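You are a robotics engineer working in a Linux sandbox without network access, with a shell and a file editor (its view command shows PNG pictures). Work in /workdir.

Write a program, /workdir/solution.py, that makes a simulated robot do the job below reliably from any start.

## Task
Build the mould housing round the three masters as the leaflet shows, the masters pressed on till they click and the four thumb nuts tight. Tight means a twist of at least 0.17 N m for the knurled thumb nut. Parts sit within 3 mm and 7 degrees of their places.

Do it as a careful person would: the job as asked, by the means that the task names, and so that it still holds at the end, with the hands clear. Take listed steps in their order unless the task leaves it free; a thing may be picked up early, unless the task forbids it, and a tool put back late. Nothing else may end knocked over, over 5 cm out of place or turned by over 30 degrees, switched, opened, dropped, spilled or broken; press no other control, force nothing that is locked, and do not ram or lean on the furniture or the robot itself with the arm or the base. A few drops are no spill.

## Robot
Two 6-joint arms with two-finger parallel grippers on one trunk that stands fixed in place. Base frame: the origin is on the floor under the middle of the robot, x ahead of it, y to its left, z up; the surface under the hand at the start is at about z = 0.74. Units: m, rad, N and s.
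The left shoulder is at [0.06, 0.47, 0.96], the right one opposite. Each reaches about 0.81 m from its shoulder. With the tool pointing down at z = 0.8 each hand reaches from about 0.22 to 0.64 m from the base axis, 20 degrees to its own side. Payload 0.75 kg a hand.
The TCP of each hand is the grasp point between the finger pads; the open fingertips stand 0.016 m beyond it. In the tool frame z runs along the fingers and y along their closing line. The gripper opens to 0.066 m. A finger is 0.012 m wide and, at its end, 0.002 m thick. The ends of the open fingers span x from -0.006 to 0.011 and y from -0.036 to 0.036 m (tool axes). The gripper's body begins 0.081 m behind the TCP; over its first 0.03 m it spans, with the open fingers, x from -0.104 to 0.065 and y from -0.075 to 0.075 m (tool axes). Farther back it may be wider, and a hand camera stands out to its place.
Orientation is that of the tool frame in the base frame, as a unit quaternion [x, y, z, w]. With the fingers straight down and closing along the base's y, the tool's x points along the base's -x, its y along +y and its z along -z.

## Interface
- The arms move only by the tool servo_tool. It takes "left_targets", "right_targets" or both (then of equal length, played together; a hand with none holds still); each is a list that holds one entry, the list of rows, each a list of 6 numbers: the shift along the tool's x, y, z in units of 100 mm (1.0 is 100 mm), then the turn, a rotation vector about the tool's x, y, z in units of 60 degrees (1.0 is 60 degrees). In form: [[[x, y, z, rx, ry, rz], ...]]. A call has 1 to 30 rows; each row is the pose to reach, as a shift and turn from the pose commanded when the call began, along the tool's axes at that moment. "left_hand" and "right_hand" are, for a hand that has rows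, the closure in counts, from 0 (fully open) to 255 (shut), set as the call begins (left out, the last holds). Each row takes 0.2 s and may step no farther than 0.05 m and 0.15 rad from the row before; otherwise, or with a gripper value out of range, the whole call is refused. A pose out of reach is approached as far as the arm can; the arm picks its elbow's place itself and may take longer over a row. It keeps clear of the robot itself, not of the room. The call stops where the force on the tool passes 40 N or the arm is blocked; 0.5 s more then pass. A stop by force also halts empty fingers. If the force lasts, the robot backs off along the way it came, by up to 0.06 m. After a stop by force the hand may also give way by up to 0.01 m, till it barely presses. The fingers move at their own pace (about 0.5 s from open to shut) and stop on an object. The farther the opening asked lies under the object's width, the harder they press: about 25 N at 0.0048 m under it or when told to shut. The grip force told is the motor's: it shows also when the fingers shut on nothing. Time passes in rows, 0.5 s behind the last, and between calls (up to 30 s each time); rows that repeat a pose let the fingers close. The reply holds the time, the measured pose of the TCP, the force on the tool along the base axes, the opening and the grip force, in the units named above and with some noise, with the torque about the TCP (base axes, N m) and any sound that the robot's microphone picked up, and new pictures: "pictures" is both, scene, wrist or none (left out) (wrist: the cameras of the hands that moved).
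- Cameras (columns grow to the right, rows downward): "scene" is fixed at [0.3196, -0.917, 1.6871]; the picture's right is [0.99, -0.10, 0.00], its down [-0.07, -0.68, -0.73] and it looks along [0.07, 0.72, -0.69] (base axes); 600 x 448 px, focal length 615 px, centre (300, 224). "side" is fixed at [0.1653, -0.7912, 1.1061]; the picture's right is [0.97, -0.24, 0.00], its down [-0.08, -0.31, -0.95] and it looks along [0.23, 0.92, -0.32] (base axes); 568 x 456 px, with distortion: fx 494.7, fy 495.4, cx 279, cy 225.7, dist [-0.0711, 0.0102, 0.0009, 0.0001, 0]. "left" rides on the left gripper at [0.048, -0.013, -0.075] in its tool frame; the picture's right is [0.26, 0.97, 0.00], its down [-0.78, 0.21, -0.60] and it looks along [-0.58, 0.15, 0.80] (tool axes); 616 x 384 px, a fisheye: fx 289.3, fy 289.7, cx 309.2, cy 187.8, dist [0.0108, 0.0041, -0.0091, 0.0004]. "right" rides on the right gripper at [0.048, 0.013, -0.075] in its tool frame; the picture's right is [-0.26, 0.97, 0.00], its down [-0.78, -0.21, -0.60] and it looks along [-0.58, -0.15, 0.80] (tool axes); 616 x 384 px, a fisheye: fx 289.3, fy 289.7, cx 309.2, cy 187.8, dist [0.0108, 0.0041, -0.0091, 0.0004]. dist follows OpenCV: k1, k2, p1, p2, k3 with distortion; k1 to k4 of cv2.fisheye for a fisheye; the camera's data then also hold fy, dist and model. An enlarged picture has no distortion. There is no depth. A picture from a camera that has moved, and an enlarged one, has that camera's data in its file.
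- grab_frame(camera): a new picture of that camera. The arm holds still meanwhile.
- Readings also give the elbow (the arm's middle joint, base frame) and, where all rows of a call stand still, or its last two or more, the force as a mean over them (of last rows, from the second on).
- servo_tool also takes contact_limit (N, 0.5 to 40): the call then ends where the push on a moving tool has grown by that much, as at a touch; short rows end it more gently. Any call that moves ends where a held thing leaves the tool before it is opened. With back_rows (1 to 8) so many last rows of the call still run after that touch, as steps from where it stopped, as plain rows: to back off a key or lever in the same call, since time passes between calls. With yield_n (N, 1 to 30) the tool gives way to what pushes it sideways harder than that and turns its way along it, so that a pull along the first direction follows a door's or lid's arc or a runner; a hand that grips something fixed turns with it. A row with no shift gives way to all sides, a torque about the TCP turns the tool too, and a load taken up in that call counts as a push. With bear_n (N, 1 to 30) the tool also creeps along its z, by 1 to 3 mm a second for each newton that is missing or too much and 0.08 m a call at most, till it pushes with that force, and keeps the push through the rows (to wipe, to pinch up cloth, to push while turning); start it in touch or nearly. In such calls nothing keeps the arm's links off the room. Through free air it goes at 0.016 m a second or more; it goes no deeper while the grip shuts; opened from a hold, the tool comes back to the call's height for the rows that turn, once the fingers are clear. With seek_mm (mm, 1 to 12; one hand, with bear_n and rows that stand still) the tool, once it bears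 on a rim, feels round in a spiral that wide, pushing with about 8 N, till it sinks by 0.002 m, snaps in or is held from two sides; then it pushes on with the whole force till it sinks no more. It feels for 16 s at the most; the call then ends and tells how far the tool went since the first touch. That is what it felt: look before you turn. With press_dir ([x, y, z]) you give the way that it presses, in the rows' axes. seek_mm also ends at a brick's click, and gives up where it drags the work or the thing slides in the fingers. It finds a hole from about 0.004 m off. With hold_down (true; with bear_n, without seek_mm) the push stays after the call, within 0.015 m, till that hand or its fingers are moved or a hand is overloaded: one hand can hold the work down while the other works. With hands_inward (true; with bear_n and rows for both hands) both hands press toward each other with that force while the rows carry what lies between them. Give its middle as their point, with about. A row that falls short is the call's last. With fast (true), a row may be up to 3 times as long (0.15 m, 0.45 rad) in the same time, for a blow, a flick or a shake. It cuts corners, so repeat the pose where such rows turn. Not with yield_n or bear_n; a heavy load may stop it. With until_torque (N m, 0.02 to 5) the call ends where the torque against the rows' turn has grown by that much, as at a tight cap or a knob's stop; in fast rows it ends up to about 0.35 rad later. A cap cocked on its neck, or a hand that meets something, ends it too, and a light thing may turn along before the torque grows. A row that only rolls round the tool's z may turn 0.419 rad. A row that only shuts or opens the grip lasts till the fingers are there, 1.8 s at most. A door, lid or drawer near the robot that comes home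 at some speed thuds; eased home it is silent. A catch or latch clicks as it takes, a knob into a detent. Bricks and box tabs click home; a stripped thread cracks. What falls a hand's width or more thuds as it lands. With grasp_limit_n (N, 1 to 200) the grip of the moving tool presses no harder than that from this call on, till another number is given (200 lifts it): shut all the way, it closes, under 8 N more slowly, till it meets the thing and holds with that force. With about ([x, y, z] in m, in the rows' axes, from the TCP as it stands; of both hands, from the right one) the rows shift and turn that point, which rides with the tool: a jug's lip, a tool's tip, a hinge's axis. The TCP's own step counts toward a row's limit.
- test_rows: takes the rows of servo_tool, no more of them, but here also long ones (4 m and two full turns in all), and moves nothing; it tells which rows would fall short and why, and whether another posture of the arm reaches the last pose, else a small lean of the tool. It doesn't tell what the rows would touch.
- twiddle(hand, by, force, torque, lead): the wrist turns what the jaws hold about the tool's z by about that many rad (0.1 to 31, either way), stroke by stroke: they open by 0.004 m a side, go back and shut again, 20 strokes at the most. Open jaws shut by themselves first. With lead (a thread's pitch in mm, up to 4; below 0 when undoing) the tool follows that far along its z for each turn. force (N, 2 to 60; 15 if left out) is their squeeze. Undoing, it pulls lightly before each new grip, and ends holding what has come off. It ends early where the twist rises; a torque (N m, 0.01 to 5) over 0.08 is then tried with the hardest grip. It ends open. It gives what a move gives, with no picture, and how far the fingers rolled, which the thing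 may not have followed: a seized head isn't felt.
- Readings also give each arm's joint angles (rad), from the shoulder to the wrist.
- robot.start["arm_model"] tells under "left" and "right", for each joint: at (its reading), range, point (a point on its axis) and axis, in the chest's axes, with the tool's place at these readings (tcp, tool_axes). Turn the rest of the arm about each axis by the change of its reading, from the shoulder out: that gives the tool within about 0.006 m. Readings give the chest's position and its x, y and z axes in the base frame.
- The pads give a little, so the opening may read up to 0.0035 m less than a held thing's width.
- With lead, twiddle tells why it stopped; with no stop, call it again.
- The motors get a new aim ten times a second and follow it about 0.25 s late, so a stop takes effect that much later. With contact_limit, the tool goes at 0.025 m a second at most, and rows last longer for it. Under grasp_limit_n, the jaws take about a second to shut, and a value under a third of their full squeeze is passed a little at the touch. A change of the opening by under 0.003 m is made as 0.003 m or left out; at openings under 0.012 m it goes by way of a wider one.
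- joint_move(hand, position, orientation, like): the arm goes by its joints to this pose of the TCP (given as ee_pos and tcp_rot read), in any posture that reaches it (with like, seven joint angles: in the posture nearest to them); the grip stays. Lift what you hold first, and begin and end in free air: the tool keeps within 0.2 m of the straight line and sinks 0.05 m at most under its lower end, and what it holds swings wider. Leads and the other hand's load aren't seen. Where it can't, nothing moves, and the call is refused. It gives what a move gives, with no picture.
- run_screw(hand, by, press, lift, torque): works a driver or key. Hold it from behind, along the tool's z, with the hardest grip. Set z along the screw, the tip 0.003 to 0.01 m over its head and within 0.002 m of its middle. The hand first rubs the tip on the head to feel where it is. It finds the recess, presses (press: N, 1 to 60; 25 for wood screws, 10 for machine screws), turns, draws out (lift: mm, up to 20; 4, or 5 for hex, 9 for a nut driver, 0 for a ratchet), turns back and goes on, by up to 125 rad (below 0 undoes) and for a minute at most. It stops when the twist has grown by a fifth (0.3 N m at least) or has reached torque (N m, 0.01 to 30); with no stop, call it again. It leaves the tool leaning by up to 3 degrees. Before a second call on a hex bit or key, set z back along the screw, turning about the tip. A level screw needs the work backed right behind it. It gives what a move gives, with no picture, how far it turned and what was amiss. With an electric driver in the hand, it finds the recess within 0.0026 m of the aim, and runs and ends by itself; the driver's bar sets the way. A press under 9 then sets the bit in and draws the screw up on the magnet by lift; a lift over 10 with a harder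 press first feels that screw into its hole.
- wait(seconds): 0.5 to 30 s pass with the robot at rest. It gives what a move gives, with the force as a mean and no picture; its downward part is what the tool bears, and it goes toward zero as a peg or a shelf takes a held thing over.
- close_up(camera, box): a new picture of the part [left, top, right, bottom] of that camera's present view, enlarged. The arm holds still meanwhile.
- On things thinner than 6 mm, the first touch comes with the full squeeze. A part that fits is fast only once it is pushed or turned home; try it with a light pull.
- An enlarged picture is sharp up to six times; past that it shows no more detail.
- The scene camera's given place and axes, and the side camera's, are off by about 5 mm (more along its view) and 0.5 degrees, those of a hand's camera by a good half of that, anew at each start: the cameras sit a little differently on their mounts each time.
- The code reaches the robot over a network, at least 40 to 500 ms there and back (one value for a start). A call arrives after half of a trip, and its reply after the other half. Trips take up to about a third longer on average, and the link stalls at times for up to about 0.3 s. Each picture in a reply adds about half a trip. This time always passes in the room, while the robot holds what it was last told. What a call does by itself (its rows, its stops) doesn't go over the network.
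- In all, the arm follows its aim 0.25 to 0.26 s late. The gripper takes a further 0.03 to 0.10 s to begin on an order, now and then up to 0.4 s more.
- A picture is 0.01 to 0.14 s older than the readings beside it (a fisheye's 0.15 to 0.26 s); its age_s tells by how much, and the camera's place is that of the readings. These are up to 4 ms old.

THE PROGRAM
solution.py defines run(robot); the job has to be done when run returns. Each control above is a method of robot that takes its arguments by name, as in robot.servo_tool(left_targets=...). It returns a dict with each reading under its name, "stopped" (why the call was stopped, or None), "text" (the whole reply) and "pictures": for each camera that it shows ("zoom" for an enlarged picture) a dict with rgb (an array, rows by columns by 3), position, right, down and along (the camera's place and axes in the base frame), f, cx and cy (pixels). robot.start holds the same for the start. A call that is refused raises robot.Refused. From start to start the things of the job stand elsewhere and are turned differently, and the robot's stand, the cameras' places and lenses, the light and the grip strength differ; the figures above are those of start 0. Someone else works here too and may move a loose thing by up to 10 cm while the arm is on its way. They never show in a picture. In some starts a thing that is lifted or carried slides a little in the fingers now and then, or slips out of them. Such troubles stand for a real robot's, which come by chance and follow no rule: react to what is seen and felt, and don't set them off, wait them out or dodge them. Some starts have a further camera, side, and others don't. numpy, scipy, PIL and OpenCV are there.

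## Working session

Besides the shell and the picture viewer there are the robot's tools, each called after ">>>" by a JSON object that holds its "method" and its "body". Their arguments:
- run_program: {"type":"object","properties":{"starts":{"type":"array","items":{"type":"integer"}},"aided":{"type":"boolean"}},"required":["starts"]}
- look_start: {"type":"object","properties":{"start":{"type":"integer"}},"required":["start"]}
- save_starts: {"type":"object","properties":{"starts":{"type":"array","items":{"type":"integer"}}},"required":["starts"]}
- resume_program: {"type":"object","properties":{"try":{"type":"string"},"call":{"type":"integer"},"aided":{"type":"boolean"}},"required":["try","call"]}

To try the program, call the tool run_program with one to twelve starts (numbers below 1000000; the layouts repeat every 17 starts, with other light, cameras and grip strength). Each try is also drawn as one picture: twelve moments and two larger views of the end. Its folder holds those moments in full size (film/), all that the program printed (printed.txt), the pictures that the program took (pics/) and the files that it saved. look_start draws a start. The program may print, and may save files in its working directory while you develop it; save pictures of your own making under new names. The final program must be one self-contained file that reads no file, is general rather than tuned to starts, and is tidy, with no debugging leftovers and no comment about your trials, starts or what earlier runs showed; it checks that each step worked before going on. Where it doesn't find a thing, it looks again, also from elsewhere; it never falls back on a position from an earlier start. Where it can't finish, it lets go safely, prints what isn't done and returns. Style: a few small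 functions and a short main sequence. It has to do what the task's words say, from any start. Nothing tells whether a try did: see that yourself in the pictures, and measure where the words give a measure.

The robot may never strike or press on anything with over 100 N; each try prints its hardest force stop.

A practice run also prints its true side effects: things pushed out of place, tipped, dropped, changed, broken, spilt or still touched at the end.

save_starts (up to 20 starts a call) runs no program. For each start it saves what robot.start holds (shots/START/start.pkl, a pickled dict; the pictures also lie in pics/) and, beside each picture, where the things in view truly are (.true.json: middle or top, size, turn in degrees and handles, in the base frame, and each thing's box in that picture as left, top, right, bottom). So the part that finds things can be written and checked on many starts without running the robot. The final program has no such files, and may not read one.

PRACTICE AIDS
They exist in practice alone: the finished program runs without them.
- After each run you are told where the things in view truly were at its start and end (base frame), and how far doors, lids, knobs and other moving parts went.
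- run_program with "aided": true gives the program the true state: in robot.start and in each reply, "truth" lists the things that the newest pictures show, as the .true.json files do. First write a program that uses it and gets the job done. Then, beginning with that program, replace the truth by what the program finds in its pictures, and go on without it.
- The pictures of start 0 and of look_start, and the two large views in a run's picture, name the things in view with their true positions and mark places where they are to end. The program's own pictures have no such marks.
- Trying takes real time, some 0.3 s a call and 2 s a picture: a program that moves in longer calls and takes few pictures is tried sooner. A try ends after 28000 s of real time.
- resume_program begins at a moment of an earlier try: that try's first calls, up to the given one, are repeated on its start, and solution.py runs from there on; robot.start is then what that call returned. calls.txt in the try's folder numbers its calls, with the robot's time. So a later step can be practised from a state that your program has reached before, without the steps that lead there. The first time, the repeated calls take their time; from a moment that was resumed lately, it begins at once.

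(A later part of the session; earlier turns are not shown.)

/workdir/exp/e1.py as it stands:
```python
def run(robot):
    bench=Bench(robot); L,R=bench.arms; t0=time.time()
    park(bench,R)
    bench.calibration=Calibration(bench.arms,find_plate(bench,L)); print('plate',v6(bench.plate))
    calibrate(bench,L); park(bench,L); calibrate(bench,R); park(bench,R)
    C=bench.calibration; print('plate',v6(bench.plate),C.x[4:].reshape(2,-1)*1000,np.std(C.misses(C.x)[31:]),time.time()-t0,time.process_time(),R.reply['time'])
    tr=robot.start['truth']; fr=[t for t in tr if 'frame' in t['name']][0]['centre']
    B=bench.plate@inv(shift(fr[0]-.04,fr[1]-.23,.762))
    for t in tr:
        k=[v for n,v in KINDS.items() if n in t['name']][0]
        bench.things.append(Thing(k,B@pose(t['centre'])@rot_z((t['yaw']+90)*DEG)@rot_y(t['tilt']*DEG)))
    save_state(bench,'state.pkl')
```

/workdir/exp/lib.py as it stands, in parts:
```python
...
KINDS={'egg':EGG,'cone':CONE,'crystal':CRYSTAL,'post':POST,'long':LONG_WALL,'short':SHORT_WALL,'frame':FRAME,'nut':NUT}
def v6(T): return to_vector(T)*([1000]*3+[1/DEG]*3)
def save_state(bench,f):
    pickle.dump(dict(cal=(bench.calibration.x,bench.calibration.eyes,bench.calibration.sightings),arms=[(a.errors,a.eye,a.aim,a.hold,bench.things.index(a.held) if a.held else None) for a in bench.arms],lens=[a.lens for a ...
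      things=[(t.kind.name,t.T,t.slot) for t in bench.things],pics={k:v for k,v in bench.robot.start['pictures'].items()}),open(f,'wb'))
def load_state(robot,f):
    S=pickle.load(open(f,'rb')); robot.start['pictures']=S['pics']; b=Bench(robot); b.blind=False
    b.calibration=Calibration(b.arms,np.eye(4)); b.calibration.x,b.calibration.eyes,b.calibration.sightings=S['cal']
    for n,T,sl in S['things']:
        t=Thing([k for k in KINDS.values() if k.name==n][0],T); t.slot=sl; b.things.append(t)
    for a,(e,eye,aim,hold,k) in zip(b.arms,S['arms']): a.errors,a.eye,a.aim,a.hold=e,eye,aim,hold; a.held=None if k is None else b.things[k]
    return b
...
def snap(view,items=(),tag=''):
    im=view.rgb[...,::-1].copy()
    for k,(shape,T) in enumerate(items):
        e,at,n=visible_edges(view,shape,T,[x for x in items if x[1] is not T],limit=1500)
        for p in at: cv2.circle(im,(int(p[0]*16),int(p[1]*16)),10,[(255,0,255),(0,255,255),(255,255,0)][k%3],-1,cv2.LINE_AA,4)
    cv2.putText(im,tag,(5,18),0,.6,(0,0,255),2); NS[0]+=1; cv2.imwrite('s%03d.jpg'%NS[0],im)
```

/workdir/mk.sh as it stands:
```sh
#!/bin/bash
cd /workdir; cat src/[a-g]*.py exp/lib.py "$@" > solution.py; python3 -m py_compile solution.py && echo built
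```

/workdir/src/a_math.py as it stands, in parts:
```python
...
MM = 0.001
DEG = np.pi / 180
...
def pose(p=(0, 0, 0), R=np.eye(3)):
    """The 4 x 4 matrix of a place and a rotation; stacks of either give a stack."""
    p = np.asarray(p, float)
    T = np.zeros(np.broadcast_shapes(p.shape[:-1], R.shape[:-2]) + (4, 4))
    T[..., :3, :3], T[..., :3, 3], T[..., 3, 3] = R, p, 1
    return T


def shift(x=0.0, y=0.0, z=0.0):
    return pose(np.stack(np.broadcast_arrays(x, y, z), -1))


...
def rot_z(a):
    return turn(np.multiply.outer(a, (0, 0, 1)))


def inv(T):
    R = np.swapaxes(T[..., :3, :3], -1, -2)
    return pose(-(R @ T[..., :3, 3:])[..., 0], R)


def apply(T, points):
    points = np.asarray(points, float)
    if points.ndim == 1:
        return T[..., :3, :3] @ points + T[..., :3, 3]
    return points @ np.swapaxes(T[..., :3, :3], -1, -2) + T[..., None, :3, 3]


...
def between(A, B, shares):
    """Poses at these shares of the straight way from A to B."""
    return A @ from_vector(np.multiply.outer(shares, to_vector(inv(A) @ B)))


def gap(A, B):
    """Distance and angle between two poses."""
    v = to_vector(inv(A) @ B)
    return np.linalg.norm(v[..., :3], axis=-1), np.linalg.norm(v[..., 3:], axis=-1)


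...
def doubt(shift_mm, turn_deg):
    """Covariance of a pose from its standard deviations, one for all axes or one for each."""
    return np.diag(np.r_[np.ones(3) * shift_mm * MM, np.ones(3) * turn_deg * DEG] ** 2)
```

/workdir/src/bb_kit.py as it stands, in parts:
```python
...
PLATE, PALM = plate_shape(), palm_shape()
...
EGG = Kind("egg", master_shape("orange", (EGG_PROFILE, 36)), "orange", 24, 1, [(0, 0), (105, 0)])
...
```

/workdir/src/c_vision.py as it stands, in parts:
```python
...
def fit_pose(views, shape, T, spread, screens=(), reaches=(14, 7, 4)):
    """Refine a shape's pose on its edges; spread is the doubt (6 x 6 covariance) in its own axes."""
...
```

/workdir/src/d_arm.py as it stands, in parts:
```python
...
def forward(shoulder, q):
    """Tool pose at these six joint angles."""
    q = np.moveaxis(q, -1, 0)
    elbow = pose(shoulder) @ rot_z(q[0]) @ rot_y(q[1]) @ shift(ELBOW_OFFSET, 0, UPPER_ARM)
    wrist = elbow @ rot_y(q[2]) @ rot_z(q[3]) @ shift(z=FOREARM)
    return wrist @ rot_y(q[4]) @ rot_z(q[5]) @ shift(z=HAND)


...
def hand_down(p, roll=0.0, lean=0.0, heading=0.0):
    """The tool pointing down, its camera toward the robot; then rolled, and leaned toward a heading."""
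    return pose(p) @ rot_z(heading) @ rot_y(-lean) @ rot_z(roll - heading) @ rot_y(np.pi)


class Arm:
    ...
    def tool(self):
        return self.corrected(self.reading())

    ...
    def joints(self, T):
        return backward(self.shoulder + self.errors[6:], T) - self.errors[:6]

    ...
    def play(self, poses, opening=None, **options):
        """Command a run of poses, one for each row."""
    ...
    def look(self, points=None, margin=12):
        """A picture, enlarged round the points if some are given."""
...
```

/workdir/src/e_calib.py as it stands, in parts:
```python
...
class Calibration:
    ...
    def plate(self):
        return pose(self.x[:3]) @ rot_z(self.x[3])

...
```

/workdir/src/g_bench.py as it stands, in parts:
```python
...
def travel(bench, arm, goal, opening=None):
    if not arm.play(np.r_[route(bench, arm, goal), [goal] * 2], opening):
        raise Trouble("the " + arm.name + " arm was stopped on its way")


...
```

>>> {"method": "run_program", "body": {"starts": [5,10,0], "aided": true}}

```text
start 5: the program ran to its end; ended at 91 s after 37 calls; force stops 0; side effects: none; picture: runs/010_start5/film.png
truly, at the start (base frame, m): slotted corner post middle [0.367, 0.268, 0.775], turned 154.0 degrees; slotted corner post middle [0.292, 0.23, 0.775], turned 177.0 degrees; slotted corner post middle [0.311, 0.42, 0.752], turned -179.0 degrees; slotted corner post middle [0.304, 0.182, 0.775], turned -175.0 degrees; long acrylic wall middle [0.55, -0.185, 0.773], turned -90.0 degrees; long acrylic wall middle [0.495, -0.185, 0.773], turned -90.0 degrees; short acrylic wall middle [0.44, -0.185, 0.773], turned -90.0 degrees; short acrylic wall middle [0.385, -0.185, 0.773], turned -90.0 degrees;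 black clamp frame middle [0.51, 0.27, 0.766], turned -90.0 degrees; orange egg master middle [0.335, 0.02, 0.768], turned -90.0 degrees; purple crystal master middle [0.371, 0.137, 0.762], turned -35.0 degrees; red cone master middle [0.335, 0.08, 0.769], turned -90.0 degrees; knurled thumb nut middle [0.315, -0.022, 0.757], turned -150.0 degrees; knurled thumb nut middle [0.275, 0.06, 0.749], turned 131.0 degrees; knurled thumb nut middle [0.416, -0.287, 0.757], turned -134.0 degrees; knurled thumb nut middle [0.293, -0.321, 0.752], turned 179.0 degrees
truly, at the end (base frame, m): slotted corner post middle [0.367, 0.268, 0.775], turned 154.0 degrees; slotted corner post middle [0.292, 0.23, 0.775], turned 177.0 degrees; slotted corner post middle [0.311, 0.42, 0.752], turned -179.0 degrees; slotted corner post middle [0.304, 0.182, 0.775], turned -175.0 degrees; long acrylic wall middle [0.55, -0.185, 0.773], turned -90.0 degrees; long acrylic wall middle [0.495, -0.185, 0.773], turned -90.0 degrees; short acrylic wall middle [0.44, -0.185, 0.773], turned -90.0 degrees; short acrylic wall middle [0.385, -0.185, 0.773], turned -90.0 degrees; black clamp frame middle [0.51, 0.27, 0.766], turned -90.0 degrees; orange egg master middle [0.335, 0.02, 0.768], turned -90.0 degrees; purple crystal master middle [0.371, 0.137, 0.762], turned -35.0 degrees; red cone master middle [0.335, 0.08, 0.769], turned -90.0 degrees; knurled thumb nut middle [0.315, -0.022, 0.757], turned -150.0 degrees; knurled thumb nut middle [0.275, 0.06, 0.749], turned 131.0 degrees; knurled thumb nut middle [0.416, -0.287, 0.757], turned -134.0 degrees; knurled thumb nut middle [0.293, -0.321, 0.752], turned 179.0 degrees
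plate [463.1   50.91 755.67   0.     0.     2.58]
plate [471.6   37.16 763.24   0.     0.    -0.53] [[-15.23   5.74  -7.71  32.15 -12.35  36.92  -0.07  -1.69  -0.56   0.23  -0.01  -0.1    1.98   5.22   0.62]
 [-11.26   1.49   4.17  -4.33  19.55 -27.42   0.07   1.69   0.44  -0.11  -0.     0.09   2.74   1.14  -0.45]] 0.9243860958292844 89.34498977661133 7.203944094 90.6

start 10: the program ran to its end; ended at 84 s after 37 calls; force stops 0; side effects: none; picture: runs/010_start10/film.png
truly, at the start (base frame, m): slotted corner post middle [0.429, 0.287, 0.775], turned 68.0 degrees; slotted corner post middle [0.365, 0.237, 0.764], turned 160.0 degrees; slotted corner post middle [0.429, 0.422, 0.775], turned 147.0 degrees; slotted corner post middle [0.463, 0.471, 0.752], turned -153.0 degrees; long acrylic wall middle [0.65, -0.135, 0.773], turned -90.0 degrees; long acrylic wall middle [0.595, -0.135, 0.773], turned -90.0 degrees; short acrylic wall middle [0.54, -0.135, 0.773], turned -90.0 degrees; short acrylic wall middle [0.485, -0.135, 0.773], turned -90.0 degrees; black clamp frame middle [0.61, 0.32, 0.766], turned -90.0 degrees; orange egg master middle [0.441, 0.027, 0.763], turned -76.0 degrees; purple crystal master middle [0.438, 0.085, 0.762], turned -78.0 degrees; red cone master middle [0.435, 0.13, 0.769], turned -90.0 degrees; knurled thumb nut middle [0.393, 0.001, 0.757], turned -31.0 degrees; knurled thumb nut middle [0.45, -0.098, 0.757], turned 81.0 degrees; knurled thumb nut middle [0.509, -0.295, 0.746], turned 7.0 degrees; knurled thumb nut middle [0.451, -0.222, 0.757], turned 158.0 degrees
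truly, at the end (base frame, m): slotted corner post middle [0.429, 0.287, 0.775], turned 68.0 degrees; slotted corner post middle [0.365, 0.237, 0.764], turned 160.0 degrees; slotted corner post middle [0.429, 0.422, 0.775], turned 147.0 degrees; slotted corner post middle [0.463, 0.471, 0.752], turned -153.0 degrees; long acrylic wall middle [0.65, -0.135, 0.773], turned -90.0 degrees; long acrylic wall middle [0.595, -0.135, 0.773], turned -90.0 degrees; short acrylic wall middle [0.54, -0.135, 0.773], turned -90.0 degrees; short acrylic wall middle [0.485, -0.135, 0.773], turned -90.0 degrees; black clamp frame middle [0.61, 0.32, 0.766], turned -90.0 degrees; orange egg master middle [0.441, 0.027, 0.763], turned -76.0 degrees; purple crystal master middle [0.438, 0.085, 0.762], turned -78.0 degrees; red cone master middle [0.435, 0.13, 0.769], turned -90.0 degrees; knurled thumb nut middle [0.393, 0.001, 0.757], turned -31.0 degrees; knurled thumb nut middle [0.45, -0.098, 0.757], turned 81.0 degrees; knurled thumb nut middle [0.509, -0.295, 0.746], turned 7.0 degrees; knurled thumb nut middle [0.451, -0.222, 0.757], turned 158.0 degrees
plate [579.44  99.79 760.91   0.     0.    -1.71]
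plate [572.82  82.01 761.72   0.     0.    -0.65] [[  0.53   2.08  -5.76 -43.25 -29.41 -17.65  -0.02   1.28  -0.47   0.07  -0.05   0.05   0.49   3.09  -0.17]
 [ -7.76   5.11  -0.78 -17.69  23.46  -4.28   0.02  -1.28   0.5    0.05   0.12  -0.11  -4.57  -1.67  -0.39]] 0.5912560712570902 81.94845080375671 7.089266299 83.7

start 0: the program ran to its end; ended at 83 s after 37 calls; force stops 0; side effects: none; picture: runs/010_start0/film.png
truly, at the start (base frame, m): slotted corner post middle [0.373, 0.266, 0.775], turned -26.0 degrees; slotted corner post middle [0.422, 0.323, 0.775], turned -89.0 degrees; slotted corner post middle [0.337, 0.173, 0.775], turned -44.0 degrees; slotted corner post middle [0.256, 0.027, 0.752], turned 28.0 degrees; long acrylic wall middle [0.55, -0.185, 0.773], turned -90.0 degrees; long acrylic wall middle [0.495, -0.185, 0.773], turned -90.0 degrees; short acrylic wall middle [0.44, -0.185, 0.773], turned -90.0 degrees; short acrylic wall middle [0.385, -0.185, 0.773], turned -90.0 degrees; black clamp frame middle [0.51, 0.27, 0.766], turned -90.0 degrees; orange egg master middle [0.339, -0.024, 0.762], turned -140.0 degrees; purple crystal master middle [0.363, 0.125, 0.762], turned -96.0 degrees; red cone master middle [0.375, 0.028, 0.759], turned -31.0 degrees; knurled thumb nut middle [0.441, -0.086, 0.757], turned -24.0 degrees; knurled thumb nut middle [0.38, -0.097, 0.757], turned 117.0 degrees; knurled thumb nut middle [0.487, -0.296, 0.757], turned 159.0 degrees; knurled thumb nut middle [0.364, -0.339, 0.746], turned -122.0 degrees
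truly, at the end (base frame, m): slotted corner post middle [0.373, 0.266, 0.775], turned -26.0 degrees; slotted corner post middle [0.422, 0.323, 0.775], turned -89.0 degrees; slotted corner post middle [0.337, 0.173, 0.775], turned -44.0 degrees; slotted corner post middle [0.256, 0.027, 0.752], turned 28.0 degrees; long acrylic wall middle [0.55, -0.185, 0.773], turned -90.0 degrees; long acrylic wall middle [0.495, -0.185, 0.773], turned -90.0 degrees; short acrylic wall middle [0.44, -0.185, 0.773], turned -90.0 degrees; short acrylic wall middle [0.385, -0.185, 0.773], turned -90.0 degrees; black clamp frame middle [0.51, 0.27, 0.766], turned -90.0 degrees; orange egg master middle [0.339, -0.024, 0.762], turned -140.0 degrees; purple crystal master middle [0.363, 0.125, 0.762], turned -96.0 degrees; red cone master middle [0.375, 0.028, 0.759], turned -31.0 degrees; knurled thumb nut middle [0.441, -0.086, 0.757], turned -24.0 degrees; knurled thumb nut middle [0.38, -0.097, 0.757], turned 117.0 degrees; knurled thumb nut middle [0.487, -0.296, 0.757], turned 159.0 degrees; knurled thumb nut middle [0.364, -0.339, 0.746], turned -122.0 degrees
plate [466.55  32.49 770.73   0.     0.     0.93]
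plate [468.77  40.99 762.83   0.     0.     0.05] [[  3.55   2.67  -0.06   6.81  15.66  17.53   0.04  -1.27   0.53  -0.04   0.07  -0.03  -1.48  -1.78   0.13]
 [ 10.82   3.71  -6.86 -27.95  10.44 -42.93  -0.04   1.27  -0.6    0.     0.13  -0.06  -5.99  -2.83  -1.01]] 0.6067163448430541 80.72850346565247 7.250318154 82.7
```

View /workdir/start0/pics/000_scene.png

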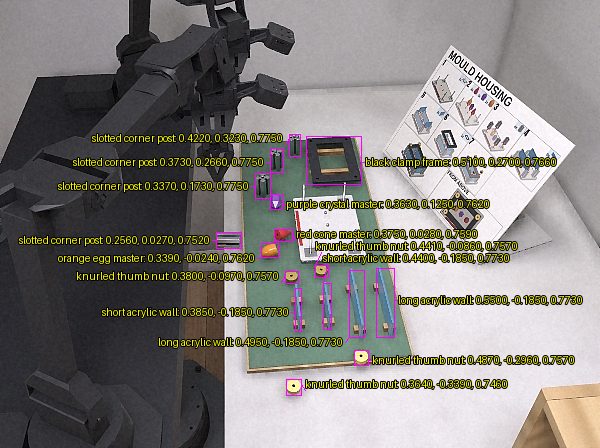

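```bash
cd /workdir && tail -5 runs/010_start5/calls.txt; cat exp/dyn.py
cat > exp/h0.py <<'E'
def truth_T(bench,rep,thing):
    tr=rep.get('truth') or []
    key=[n for n,v in KINDS.items() if v is thing.kind][0]
    c=[t for t in tr if key in t['name']]
    if not c: return None
    B=bench.plate@inv(TRUEPLATE)
    t=min(c,key=lambda t:np.linalg.norm(apply(B,t['centre'])-thing.T[:3,3]))
    return np.r_[apply(inv(TRUEPLATE),t['centre'])*1000,t['yaw'],t['tilt']]
TRUEPLATE=shift(.47,.04,.762)
def rel(bench,T): return v6(inv(bench.plate)@T)
def err(arm,T):
    return np.r_[(arm.tool[:3,3]-T[:3,3])*1000,v6(arm.tool@inv(T))[3:]]
def say(arm,tag=''):
    r=arm.reply; print(tag,'|',r['stopped'],'F',r[arm.name+'_force'],'M',r[arm.name+'_moment'],'w',r[arm.name+'_width'],r[arm.name+'_finger_force'],'|',[l for l in r['text'].split('\n') if not l.startswith(('left_','right_','chest','time'))])
def creep(arm,T,step=3*MM,log=False,**kw):
    start=arm.tool; n=int(np.ceil(gap(start,T)[0]/step))
    for D in between(start,T,np.arange(1,n+1)/n):
        if not arm.play([D@inv(arm.tool)@arm.target],**kw): return False
        if log: print('   creep',err(arm,D),arm.reply[arm.name+'_force'])
    return True
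def line(arm,T,step=10*MM,opening=None,**kw):
    goal=T@inv(arm.tool)@arm.target; d,a=gap(arm.target,goal); n=int(max(d/step,a/.1))+1
    return arm.play(between(arm.target,goal,np.arange(1,n+1)/n),opening,**kw)
def settle(arm,T,n=3):
    for _ in range(n):
        if gap(arm.tool,T)[0]<.5*MM: break
        line(arm,T)
def grip(arm,opening,**kw):
    arm.play([arm.target],opening,**kw)
def see(bench,arm,thing,spread,tag,T=None):
    T=thing.T if T is None else T
    v=arm.look(apply(T,thing.kind.shape.corners),25)
    f=fit_pose([v],thing.kind.shape,T,spread,reaches=(24,14,7,4))
    snap(v,[(thing.kind.shape,f.T)],tag); print(tag,'fit',rel(bench,f.T),'sup %.2f'%f.support,f.count,'change',v6(inv(T)@f.T))
    return f
def truth(bench,arm,thing):
    r=bench.robot.grab_frame(camera='scene'); print('   truth',truth_T(bench,r,thing))
E
cat > exp/e2.py <<'E'
def run(robot):
    bench=load_state(robot,'/workdir/runs/010_start5/state.pkl'); L,R=bench.arms; arm=L
    egg=[t for t in bench.things if t.kind is EGG][0]
    G=hand_down(egg.T[:3,3]+(0,0,4*MM),-20*DEG)@shift(x=-3.75*MM)
    travel(bench,arm,shift(z=.05)@G,45*MM)
    f=see(bench,arm,egg,doubt((3,3,.3),.01),'egg'); egg.T=f.T; truth(bench,arm,egg)
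    G=hand_down(egg.T[:3,3]+(0,0,4*MM),-20*DEG)@shift(x=-3.75*MM)
    line(arm,shift(z=.02)@G); print(err(arm,shift(z=.02)@G)); creep(arm,G,5*MM,True)
    grip(arm,0); say(arm,'closed'); print(err(arm,G))
    arm.held,arm.hold=egg,inv(arm.tool)@egg.T
    line(arm,shift(z=.07)@G); say(arm,'lifted')
    f=see(bench,arm,egg,doubt(2,5),'held',arm.tool@arm.hold); arm.hold=inv(arm.tool)@f.T; egg.T=f.T; truth(bench,arm,egg); print('hold',v6(arm.hold))
    goal=bench.plate@shift(0,.04,.017)@rot_z(np.arctan2(f.T[1,0],f.T[0,0]))
    G=goal@inv(arm.hold)
    travel(bench,arm,shift(z=.03)@G)
    v=arm.look(apply(goal,EGG.shape.corners*3)); fp=fit_pose([v],PLATE,bench.plate,doubt(1,.3),[(EGG.shape,arm.tool@arm.hold)]); print('plate',rel(bench,fp.T),fp.support); snap(v,[(PLATE,fp.T),(EGG.shape,arm.tool@arm.hold)])
    line(arm,shift(z=.02)@G); creep(arm,shift(z=.007)@G,3*MM,True); say(arm,'above')
    for k in range(12):
        D=shift(z=(6-k)*MM)@G
        e=(D[:3,3]-arm.tool[:3,3])*(.5,.5,0)+(0,0,-1.5*MM)
        arm.play([pose(e)@arm.target]); print(err(arm,G),(arm.target-arm.tool)[:3,3]*1000); say(arm,'push')
        if 'click' in arm.reply['text']: break
    truth(bench,arm,egg)
    f=see(bench,arm,egg,doubt(2,5),'pressed',arm.tool@arm.hold)
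    for k in range(5):
        arm.play([shift(z=-2*MM)@arm.target]); print(err(arm,G),(arm.target-arm.tool)[:3,3]*1000); say(arm,'push')
    arm.play([arm.tool]); grip(arm,45*MM); say(arm,'open'); arm.held=None
    line(arm,shift(z=.05)@G); egg.T=goal; truth(bench,arm,egg); see(bench,arm,egg,doubt(2,5),'end')
    save_state(bench,'state.pkl')
E
./mk.sh exp/h0.py exp/e2.py
```

```text
33 80.9 s servo_tool
34 81.3 s close_up
35 83.4 s servo_tool
36 83.8 s close_up
37 90.6 s servo_tool
def run(robot):
    arms=[Arm(robot,n) for n in ('left','right')]
    log=[]
    T=[tool([.46,.13,.90],tilt=.3,az=-.7),tool([.46,-.13,.90],tilt=.3,az=.7)]
    for a,t in zip(arms,T): a.go(t)
    q0=[a.ik(t) for a,t in zip(arms,T)]
    def both(tag,dqs,n=1):
        k={}
        for a,q,dq in zip(arms,q0,dqs):
            t=a.fk(q+dq); k[a.name+'_targets']=[[(to_vector(inv(a.cmd)@t)/([.1]*3+[np.pi/3]*3)).tolist()]*n]; a.cmd=t
        r=robot.servo_tool(**k)
        log.append(dict(tag=tag,qc=[q+dq for q,dq in zip(q0,dqs)],r={x:y for x,y in r.items() if x not in('pictures','text','truth')}))
    tri=np.r_[np.arange(1,13),np.arange(11,-13,-1),np.arange(-11,1)]
    for j in range(6):
        for s in tri:
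            both(j,[np.eye(6)[j]*s*(.003 if j in(1,2) else .0015),np.array([.5,1,-1,.5,.5,.5])*s*.001*[1.5,3,3,6,3,3][j]],n=3 if j==4 else 1)
    pickle.dump((robot.start,log),open('log.pkl','wb'))
built
```

>>> {"method": "resume_program", "body": {"try": "010_start5", "call": 37, "aided": true}}

```text
start 5: the program ran to its end; ended at 146 s after 45 calls; force stops 0; side effects: none; picture: runs/011_start5/film.png
truly, at the start (base frame, m): slotted corner post middle [0.367, 0.268, 0.775], turned 154.0 degrees; slotted corner post middle [0.292, 0.23, 0.775], turned 177.0 degrees; slotted corner post middle [0.311, 0.42, 0.752], turned -179.0 degrees; slotted corner post middle [0.304, 0.182, 0.775], turned -175.0 degrees; long acrylic wall middle [0.55, -0.185, 0.773], turned -90.0 degrees; long acrylic wall middle [0.495, -0.185, 0.773], turned -90.0 degrees; short acrylic wall middle [0.44, -0.185, 0.773], turned -90.0 degrees; short acrylic wall middle [0.385, -0.185, 0.773], turned -90.0 degrees; black clamp frame middle [0.51, 0.27, 0.766], turned -90.0 degrees; orange egg master middle [0.335, 0.02, 0.768], turned -90.0 degrees; purple crystal master middle [0.371, 0.137, 0.762], turned -35.0 degrees; red cone master middle [0.335, 0.08, 0.769], turned -90.0 degrees; knurled thumb nut middle [0.315, -0.022, 0.757], turned -150.0 degrees; knurled thumb nut middle [0.275, 0.06, 0.749], turned 131.0 degrees; knurled thumb nut middle [0.416, -0.287, 0.757], turned -134.0 degrees; knurled thumb nut middle [0.293, -0.321, 0.752], turned 179.0 degrees
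truly, at the end (base frame, m): slotted corner post middle [0.367, 0.268, 0.775], turned 154.0 degrees; slotted corner post middle [0.292, 0.23, 0.775], turned 177.0 degrees; slotted corner post middle [0.311, 0.42, 0.752], turned -179.0 degrees; slotted corner post middle [0.304, 0.182, 0.775], turned -175.0 degrees; long acrylic wall middle [0.55, -0.185, 0.773], turned -90.0 degrees; long acrylic wall middle [0.495, -0.185, 0.773], turned -90.0 degrees; short acrylic wall middle [0.44, -0.185, 0.773], turned -90.0 degrees; short acrylic wall middle [0.385, -0.185, 0.773], turned -90.0 degrees; black clamp frame middle [0.51, 0.27, 0.766], turned -90.0 degrees; orange egg master middle [0.47, 0.08, 0.781], turned -95.0 degrees; purple crystal master middle [0.371, 0.137, 0.762], turned -35.0 degrees; red cone master middle [0.335, 0.08, 0.769], turned -90.0 degrees; knurled thumb nut middle [0.315, -0.022, 0.757], turned -150.0 degrees; knurled thumb nut middle [0.275, 0.06, 0.749], turned 131.0 degrees; knurled thumb nut middle [0.416, -0.287, 0.757], turned -135.0 degrees; knurled thumb nut middle [0.293, -0.321, 0.752], turned 179.0 degrees
9] M [0.02, 0.06, -0.04] w 0.0238 33.3 | ["left joints allow a turn about the tool's z of: [3.491, -2.618]"]
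[ 0.77  0.29 -0.63 -0.19 -0.62  0.46] [-2.41  1.05 -5.03]
push | None F [-1.3, 0.7, 5.3] M [0.08, 0.14, -0.06] w 0.0238 32.7 | ["left joints allow a turn about the tool's z of: [3.491, -2.618]"]
[ 0.87  0.2  -0.63 -0.19 -0.62  0.46] [-2.9   1.   -6.53]
push | None F [-1.5, 2.6, 5.3] M [0.05, 0.14, -0.06] w 0.0238 33.1 | ["left joints allow a turn about the tool's z of: [3.491, -2.618]"]
[ 0.96  0.1  -0.64 -0.3  -0.61  0.57] [-3.42  1.   -8.03]
push | None F [1.8, -0.5, 6.9] M [0.08, 0.19, -0.09] w 0.0238 32.7 | ["left joints allow a turn about the tool's z of: [3.491, -2.618]"]
[ 0.96 -0.01 -0.73 -0.32 -0.72  0.56] [-3.9   1.06 -9.44]
push | None F [-1.7, 1.7, 7.7] M [0.12, 0.19, -0.02] w 0.0238 33.2 | ["left joints allow a turn about the tool's z of: [3.491, -2.618]"]
[ 0.96 -0.11 -0.73 -0.32 -0.72  0.57] [ -4.38   1.17 -10.94]
push | None F [-0.6, 2.6, 8.6] M [0.14, 0.23, -0.05] w 0.0238 33.2 | ["left joints allow a turn about the tool's z of: [3.491, -2.618]"]
   truth [  0.  40.  19. -90.   1.]
pressed fit [ 1.28 39.86 15.93 -0.26  0.33 -0.05] sup 0.23 67 change [ 0.28  0.01 -0.28  0.08  1.05 -2.63]
[ 1.06 -0.21 -0.73 -0.32 -0.72  0.57] [ -4.48   1.27 -12.94]
push | None F [-2.9, 2.8, 11.0] M [0.17, 0.28, -0.09] w 0.0238 33.0 | ["left joints allow a turn about the tool's z of: [3.491, -2.618]"]
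[ 1.25 -0.22 -0.92 -0.45 -0.81  0.56] [ -4.68   1.28 -14.74]
push | None F [3.4, -1.5, 14.7] M [0.22, 0.3, -0.08] w 0.0238 33.0 | ["left joints allow a turn about the tool's z of: [3.491, -2.618]"]
[ 1.35 -0.32 -0.92 -0.45 -0.81  0.56] [ -4.77   1.38 -16.74]
push | None F [-6.8, 8.1, 13.7] M [0.17, 0.2, -0.07] w 0.0238 32.9 | ["left joints allow a turn about the tool's z of: [3.491, -2.618]"]
[ 1.45 -0.43 -0.91 -0.47 -0.92  0.56] [ -4.87   1.49 -18.76]
push | None F [-1.3, 3.0, 16.6] M [0.28, 0.36, -0.07] w 0.0238 33.2 | ["left joints allow a turn about the tool's z of: [3.491, -2.618]"]
[ 1.64 -0.73 -1.21 -0.47 -0.92  0.56] [ -5.07   1.79 -20.45]
push | None F [-2.4, 4.7, 17.9] M [0.23, 0.35, -0.05] w 0.0238 33.6 | ["left joints allow a turn about the tool's z of: [3.491, -2.618]"]
open | None F [-9.6, 10.0, 0.7] M [-0.03, -0.1, -0.01] w 0.0447 0.1 | ["left joints allow a turn about the tool's z of: [3.491, -2.618]"]
   truth [  0.  40.  19. -95.   0.]
end fit [ 0.92 40.03 14.89  0.04  0.97  1.45] sup 0.32 92 change [ 0.92 -0.   -2.11  0.05  0.97 -0.57]
```

```bash
cd /workdir && sed -i "s/if not l.startswith(('left_','right_','chest','time'))/if not l.startswith(('left_','right_','chest','time','left joints','right joints'))/" exp/h0.py; sed 's/| \["left joints.*//' runs/011_start5/printed.txt | head -60; cat dev/tile.py; python3 dev/tile.py out/t.jpg 3 1500 runs/011_start5/s0*.jpg
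```

```text
egg fit [-134.71  -20.45    6.01   -0.      0.      0.  ] sup 0.25 83 change [ 0.29 -0.45  0.01 -0.    0.    0.  ]
   truth [-135.  -20.    6.  -90.    0.]
[ 0.03 -1.99  0.22  0.28  0.1  -0.18]
   creep [ 0.95 -1.72  0.95 -0.32 -0.14 -0.05] [-3.2, 5.3, 2.2]
   creep [ 0.72 -1.46  0.82 -0.56 -0.41 -0.12] [1.2, -2.4, 1.9]
   creep [ 0.54 -0.07  1.87 -0.28 -0.43 -0.17] [1.0, -1.8, 2.4]
   creep [-0.23  2.02 -1.89  0.27  0.45  0.24] [-1.1, 2.7, 2.5]
   creep [ 0.62  0.59 -1.13 -0.08  0.19  0.18] [0.2, -2.2, 1.6]
closed | None F [-1.6, 0.6, 3.2] M [-0.16, 0.02, -0.01] w 0.0238 33.1 
[ 1.53  0.66 -1.1   0.11 -0.07  0.07]
lifted | None F [1.9, -0.5, -5.3] M [-0.08, -0.06, -0.07] w 0.0238 32.6 
held fit [-137.11  -13.55   58.21    1.86    1.16    2.53] sup 0.35 74 change [ 1.42  1.21 -1.92  0.22  0.13  2.3 ]
   truth [-138.  -14.   61.  -90.    2.]
hold [   4.04    0.47    4.83  -33.85 -176.57    0.12]
plate [-0.2   0.07 -0.46 -0.07  0.09  0.03] 0.6932954563183725
   creep [-0.21 -0.89  1.63 -0.19 -0.1  -0.17] [2.3, -3.0, 2.0]
   creep [-0.01 -0.09  0.85 -0.38 -0.2  -0.25] [-0.2, -0.1, 2.9]
   creep [-1.88  1.37 -2.97  0.24  0.38 -0.31] [-8.5, 7.1, 0.9]
   creep [-0.19  0.47 -1.63  0.27  0.24  0.22] [-10.7, 10.0, 1.7]
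   creep [ 1.99 -0.67  0.96 -0.02 -0.43  0.28] [2.2, -2.8, 1.3]
above | None F [2.2, -2.8, 1.3] M [0.02, 0.07, -0.05] w 0.0238 32.8 
[ 1.39  0.13  5.55 -0.02 -0.42  0.27] [-0.1   2.58 -0.72]
push | None F [5.6, -4.4, 0.9] M [0.05, 0.08, -0.07] w 0.0238 33.2 
[ 1.08  0.02  3.35 -0.03 -0.42  0.37] [-0.49  2.62 -0.02]
push | None F [4.6, -4.4, 1.1] M [0.05, 0.1, -0.08] w 0.0238 33.2 
[ 0.49  0.73  1.94 -0.01 -0.31  0.36] [-0.43  1.9  -0.11]
push | None F [4.6, -4.1, 1.0] M [0.04, 0.11, -0.02] w 0.0238 33.0 
[ 0.88  0.42  1.64 -0.14 -0.4   0.36] [-1.07  1.85 -1.31]
push | None F [4.0, -3.5, 1.2] M [0.04, 0.12, -0.04] w 0.0238 32.7 
[ 0.68  0.52  0.44 -0.14 -0.4   0.35] [-1.31  1.54 -1.61]
push | None F [3.5, -3.8, 1.2] M [0.01, 0.09, -0.05] w 0.0238 32.7 
[ 0.67  0.52 -0.66 -0.14 -0.4   0.35] [-1.64  1.28 -2.01]
push | None F [7.7, -7.8, 4.7] M [0.09, 0.16, -0.06] w 0.0238 33.2 
[ 0.67  0.39 -0.63 -0.19 -0.62  0.45] [-1.98  1.14 -3.53]
push | None F [-1.0, 1.8, 3.9] M [0.02, 0.06, -0.04] w 0.0238 33.3 
[ 0.77  0.29 -0.63 -0.19 -0.62  0.46] [-2.41  1.05 -5.03]
push | None F [-1.3, 0.7, 5.3] M [0.08, 0.14, -0.06] w 0.0238 32.7 
[ 0.87  0.2  -0.63 -0.19 -0.62  0.46] [-2.9   1.   -6.53]
push | None F [-1.5, 2.6, 5.3] M [0.05, 0.14, -0.06] w 0.0238 33.1 
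[ 0.96  0.1  -0.64 -0.3  -0.61  0.57] [-3.42  1.   -8.03]
push | None F [1.8, -0.5, 6.9] M [0.08, 0.19, -0.09] w 0.0238 32.7 
[ 0.96 -0.01 -0.73 -0.32 -0.72  0.56] [-3.9   1.06 -9.44]
push | None F [-1.7, 1.7, 7.7] M [0.12, 0.19, -0.02] w 0.0238 33.2 
[ 0.96 -0.11 -0.73 -0.32 -0.72  0.57] [ -4.38   1.17 -10.94]
push | None F [-0.6, 2.6, 8.6] M [0.14, 0.23, -0.05] w 0.0238 33.2 
   truth [  0.  40.  19. -90.   1.]
pressed fit [ 1.28 39.86 15.93 -0.26  0.33 -0.05] sup 0.23 67 change [ 0.28  0.01 -0.28  0.08  1.05 -2.63]
[ 1.06 -0.21 -0.73 -0.32 -0.72  0.57] [ -4.48   1.27 -12.94]
push | None F [-2.9, 2.8, 11.0] M [0.17, 0.28, -0.09] w 0.0238 33.0 
[ 1.25 -0.22 -0.92 -0.45 -0.81  0.56] [ -4.68   1.28 -14.74]
push | None F [3.4, -1.5, 14.7] M [0.22, 0.3, -0.08] w 0.0238 33.0 
[ 1.35 -0.32 -0.92 -0.45 -0.81  0.56] [ -4.77   1.38 -16.74]
push | None F [-6.8, 8.1, 13.7] M [0.17, 0.2, -0.07] w 0.0238 32.9 
[ 1.45 -0.43 -0.91 -0.47 -0.92  0.56] [ -4.87   1.49 -18.76]
push | None F [-1.3, 3.0, 16.6] M [0.28, 0.36, -0.07] w 0.0238 33.2 
[ 1.64 -0.73 -1.21 -0.47 -0.92  0.56] [ -5.07   1.79 -20.45]
push | None F [-2.4, 4.7, 17.9] M [0.23, 0.35, -0.05] w 0.0238 33.6 
open | None F [-9.6, 10.0, 0.7] M [-0.03, -0.1, -0.01] w 0.0447 0.1 
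   truth [  0.  40.  19. -95.   0.]
end fit [ 0.92 40.03 14.89  0.04  0.97  1.45] sup 0.32 92 change [ 0.92 -0.   -2.11  0.05  0.97 -0.57]
import sys, cv2, numpy as np
# usage: tile.py out cols width files...
out=sys.argv[1]; cols=int(sys.argv[2]); w=int(sys.argv[3]); fs=sys.argv[4:]
ims=[]
for f in fs:
    im=cv2.imread(f)
    h=int(im.shape[0]*w/im.shape[1]); im=cv2.resize(im,(w,h),interpolation=cv2.INTER_AREA)
    cv2.putText(im,f.split('/')[-1][:-4],(4,16),0,0.5,(0,255,255),1)
    ims.append(im)
rows=[]
for i in range(0,len(ims),cols):
    r=ims[i:i+cols]; H=max(a.shape[0] for a in r)
    r=[np.pad(a,((0,H-a.shape[0]),(0,0),(0,0))) for a in r]
    r+= [np.zeros((H,w,3),np.uint8)]*(cols-len(r))
    rows.append(np.hstack(r))
cv2.imwrite(out,np.vstack(rows))
```

View /workdir/out/t.jpg

```text
read_image /workdir/out/t.jpg failed: ret.returncode=1, ret.stderr=b'convert: the picture is 4500x3000 pixels; each side may be at most 4096\n'
```

```bash
cd /workdir && python3 dev/tile.py out/t.jpg 3 500 runs/011_start5/s0*.jpg
```

```text
(no output)
```

View /workdir/out/t.jpg

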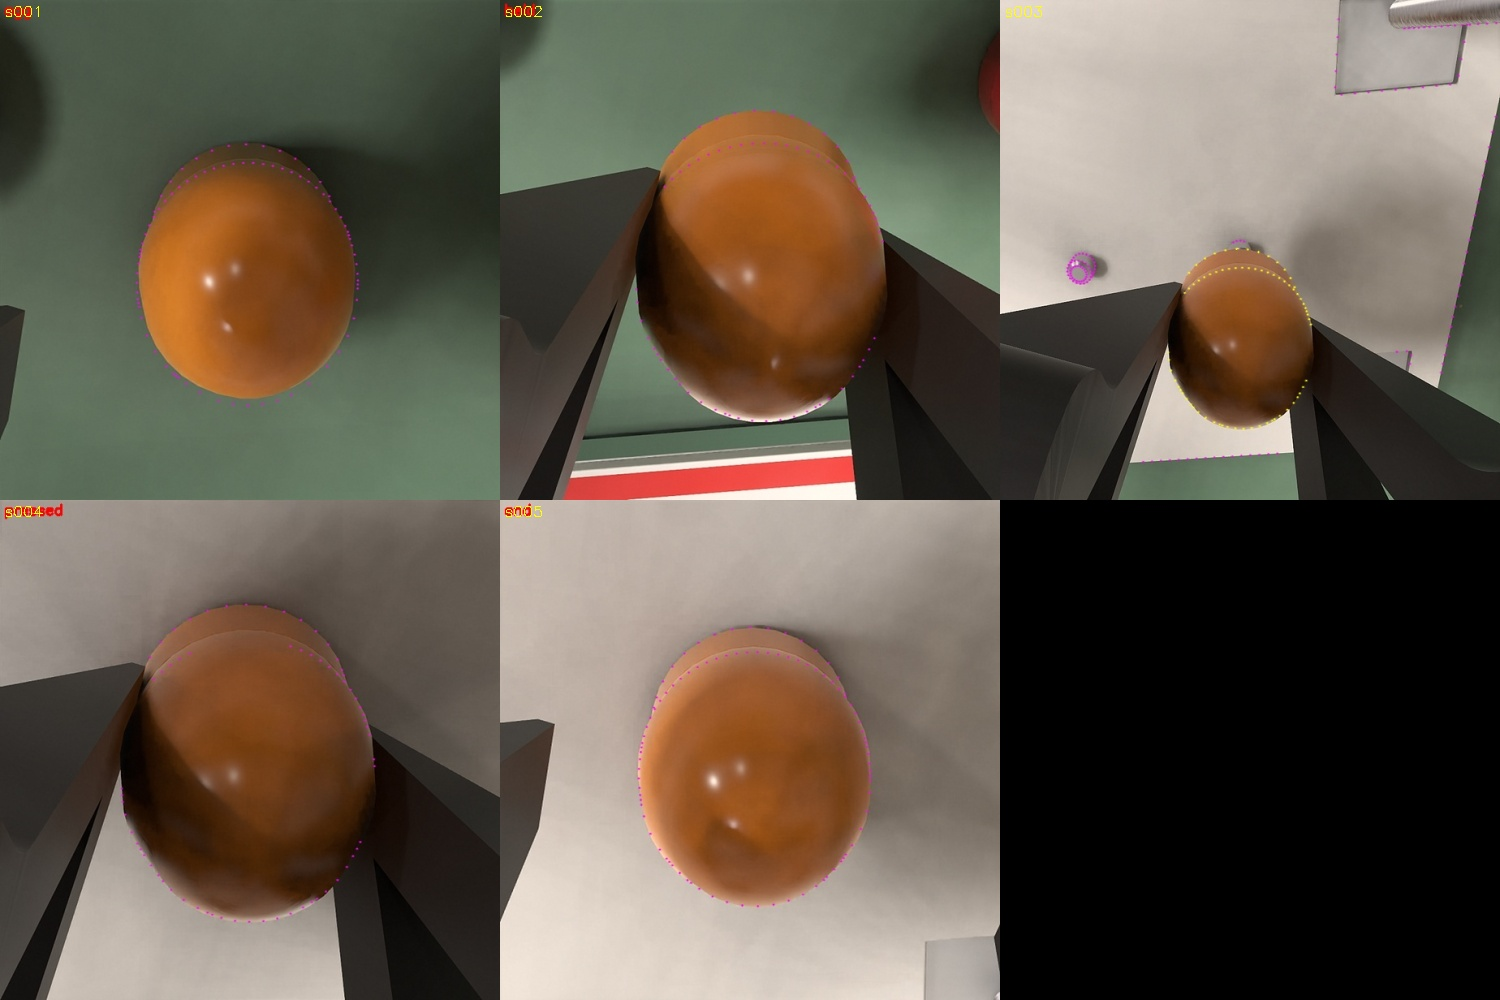

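```bash
cd /workdir && cat > exp/e3.py <<'E'
def run(robot):
    bench=load_state(robot,'/workdir/runs/011_start5/state.pkl'); L,R=bench.arms; arm=L
    egg=[t for t in bench.things if t.kind is EGG][0]
    G=hand_down(egg.T[:3,3]+(0,0,6*MM),-20*DEG)@shift(x=-3.75*MM)
    line(arm,shift(z=.02)@G); line(arm,G,4*MM); settle(arm,G); grip(arm,0); print(err(arm,G))
    for n in (10,20,30):
        arm.play([arm.target]*8,bear_n=n); print(err(arm,G)); say(arm,'bear%d'%n); truth(bench,arm,egg)
        arm.play([arm.target]*2); print(err(arm,G)); say(arm,' after')
    grip(arm,45*MM); print(err(arm,G))
    line(arm,shift(z=.04)@G); print(err(arm,shift(z=.04)@G))
    # stop test on the bare plate
    G=hand_down(apply(bench.plate,(-.03,0,.0155)),-20*DEG)
    travel(bench,arm,shift(z=.02)@G,10*MM); print('lag',(arm.target-arm.tool)[:3,3]*1000)
    for lim in (3,8,15):
        line(arm,shift(z=-.02)@G,2*MM,contact_limit=lim); print(err(arm,G)); say(arm,'touch%d'%lim)
        arm.play([arm.target]*2); print(err(arm,G)); say(arm,' after')
        arm.play(between(arm.target,shift(z=.02)@arm.target,[.3,.6,1,1])); print('lag',(arm.target-arm.tool)[:3,3]*1000,err(arm,G))
        line(arm,shift(z=.02)@G)
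    # repeatability
    for G in [hand_down((.47,.08,.9),-.3),hand_down((.5,0,.9),-.7,.5,-.8),hand_down((.4,.12,.88),-1.6,.1,-.8)]:
        travel(bench,arm,shift(z=.02)@G)
        q=arm.joints(G); d=arm.joints(shift(z=.02)@G)-q; d=np.where(d<0,-1,1)*np.maximum(abs(d),[.014,.035,.028,.014,.016,.018]); lag=np.zeros(6)
        fk=lambda q: forward(arm.shoulder+arm.errors[6:],q+arm.errors[:6])
        for k in range(5):
            arm.play(fk(q+lag+np.outer([.5,1,1,.8,.6,.45,.3,.2,.1,.05,0],d))); e=q-arm.joints(arm.tool); print(err(arm,G),e*1000); lag+=e*(k<3)
        for k in range(3):
            arm.play(between(arm.target,shift(z=-.004)@arm.target,[.25,.5,.75,1])); print('  down',err(arm,G))
E
./mk.sh exp/h0.py exp/e3.py
```

```text
built
```

>>> {"method": "resume_program", "body": {"try": "011_start5", "call": 82, "aided": true}}

```text
start 5: the program ran to its end; ended at 270 s after 57 calls; force stops 1, the hardest at 40 N; side effects: none; picture: runs/012_start5/film.png
truly, at the start (base frame, m): slotted corner post middle [0.367, 0.268, 0.775], turned 154.0 degrees; slotted corner post middle [0.292, 0.23, 0.775], turned 177.0 degrees; slotted corner post middle [0.311, 0.42, 0.752], turned -179.0 degrees; slotted corner post middle [0.304, 0.182, 0.775], turned -175.0 degrees; long acrylic wall middle [0.55, -0.185, 0.773], turned -90.0 degrees; long acrylic wall middle [0.495, -0.185, 0.773], turned -90.0 degrees; short acrylic wall middle [0.44, -0.185, 0.773], turned -90.0 degrees; short acrylic wall middle [0.385, -0.185, 0.773], turned -90.0 degrees; black clamp frame middle [0.51, 0.27, 0.766], turned -90.0 degrees; orange egg master middle [0.335, 0.02, 0.768], turned -90.0 degrees; purple crystal master middle [0.371, 0.137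, 0.762], turned -35.0 degrees; red cone master middle [0.335, 0.08, 0.769], turned -90.0 degrees; knurled thumb nut middle [0.315, -0.022, 0.757], turned -150.0 degrees; knurled thumb nut middle [0.275, 0.06, 0.749], turned 131.0 degrees; knurled thumb nut middle [0.416, -0.287, 0.757], turned -134.0 degrees; knurled thumb nut middle [0.293, -0.321, 0.752], turned 179.0 degrees
truly, at the end (base frame, m): slotted corner post middle [0.367, 0.268, 0.775], turned 154.0 degrees; slotted corner post middle [0.292, 0.23, 0.775], turned 177.0 degrees; slotted corner post middle [0.311, 0.42, 0.752], turned -179.0 degrees; slotted corner post middle [0.304, 0.182, 0.775], turned -175.0 degrees; long acrylic wall middle [0.55, -0.185, 0.773], turned -90.0 degrees; long acrylic wall middle [0.495, -0.185, 0.773], turned -90.0 degrees; short acrylic wall middle [0.44, -0.185, 0.773], turned -90.0 degrees; short acrylic wall middle [0.385, -0.185, 0.773], turned -90.0 degrees; black clamp frame middle [0.51, 0.27, 0.766], turned -90.0 degrees; orange egg master middle [0.471, 0.08, 0.781], turned -96.0 degrees; purple crystal master middle [0.371, 0.137, 0.762], turned -35.0 degrees; red cone master middle [0.335, 0.08, 0.769], turned -90.0 degrees; knurled thumb nut middle [0.315, -0.022, 0.757], turned -150.0 degrees; knurled thumb nut middle [0.275, 0.06, 0.749], turned 132.0 degrees; knurled thumb nut middle [0.416, -0.287, 0.757], turned -135.0 degrees; knurled thumb nut middle [0.293, -0.321, 0.752], turned 179.0 degrees
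 was asked; the commanded pose now lies on the row's line, as far along as the tool got F [-3.1, 2.4, 0.3] M [-0.02, -0.12, -0.01] w 0.0092 0.0 | ['stops so far: 1, the hardest at 40 N', "stopped in row 24 (left hand): the force on the tool changed by as much as was asked; the commanded pose now lies on the row's line, as far along as the tool got"]
[ 2.21 -3.81  1.42 -1.34 -1.32  0.02]
 after | None F [-2.0, 2.1, 0.5] M [-0.07, -0.1, 0.0] w 0.0092 0.1 | ['stops so far: 1, the hardest at 40 N']
lag [ 3.29 -3.71 14.89] [-0.78 -0.19  6.42 -0.2  -0.12  0.07]
[ 4.96 -6.23  3.35 -1.75 -1.72  0.03]
touch15 | None F [0.9, -0.7, 1.6] M [0.05, 0.1, 0.05] w 0.0092 0.0 | ['stops so far: 1, the hardest at 40 N']
[ 4.96 -6.13  2.95 -1.75 -1.72  0.03]
 after | None F [1.7, -0.6, 1.5] M [0.07, 0.1, 0.05] w 0.0092 0.0 | ['stops so far: 1, the hardest at 40 N']
lag [ 3.58 -2.95 12.08] [ 0.39 -0.7   2.83 -0.22 -0.23  0.06]
[ 2.53  2.88  4.96 -0.68 -0.73  0.09] [ -6.78  22.79 -26.36   0.01  20.91  -5.23]
[-0.16 -1.91  3.29  0.1  -0.03 -0.08] [  3.23  -7.75  25.59  -1.67 -18.6    1.82]
[-0.62  0.1  -1.02 -0.24  0.02 -0.02] [ -0.51   6.   -14.7    3.21  11.32  -1.02]
[ 0.18 -0.11 -0.3  -0.02 -0.13 -0.24] [ 0.37  1.   -2.88 -1.24  3.78 -3.69]
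[-0.02  0.41  1.08  0.01  0.1  -0.22] [-0.87  0.36  2.93  1.05 -4.68 -4.79]
  down [-0.42  0.41 -3.73  0.03  0.21 -0.25]
  down [ 0.17 -0.2  -6.73 -0.1   0.12 -0.26]
  down [ -0.72   0.49 -12.94   0.02   0.22  -0.3 ]
[ 1.87  2.57  4.75 -0.23 -0.43  0.19] [-4.27 12.36 -9.41 -2.53  5.08 -0.52]
[ 0.42 -1.09  2.99 -0.51 -0.14 -0.28] [-1.44  3.41  1.2   8.88  3.51 -9.14]
[ 0.01  0.73 -0.31  0.43  0.33  0.15] [ -0.18  -4.61  10.54  -2.32 -15.36   3.01]
[ 0.2  -1.34  2.05 -0.3  -0.44 -0.09] [ 1.79  3.2  -2.   -2.59  7.95  0.97]
[ 0.69 -1.26  1.86 -0.37 -0.54  0.03] [ 1.51  3.13 -3.14 -4.15 11.05  3.3 ]
  down [-0.32 -0.2  -3.43 -0.11 -0.48  0.07]
  down [-1.14  0.19 -8.46 -0.04 -0.26  0.03]
  down [ -1.    -0.75 -12.57  -0.29  -0.29  -0.03]
[ 2.77  0.58  7.63 -1.   -0.66  0.23] [-6.67 17.46 -3.45  5.03  6.52 -4.7 ]
[-0.43 -0.24 -0.21 -0.04 -0.18  0.07] [ 1.83  1.66 -3.76 -2.35  4.73  3.93]
[0.6  0.29 0.67 0.21 0.06 0.08] [-0.5  -1.8   5.72 -2.2  -7.35  1.79]
[ 0.47 -0.29 -0.37 -0.09  0.22 -0.26] [-2.09 -3.1   4.04  5.07 -2.51 -8.74]
[ 0.85 -0.66 -0.81 -0.12 -0.26  0.15] [ 0.5  -1.65 -0.48 -2.28  6.8   3.98]
  down [-0.26  0.34 -4.63 -0.2  -0.17  0.04]
  down [-0.18 -0.09 -9.23 -0.05 -0.16  0.03]
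  down [ -0.21  -0.1  -11.95  -0.21  -0.16   0.01]
```

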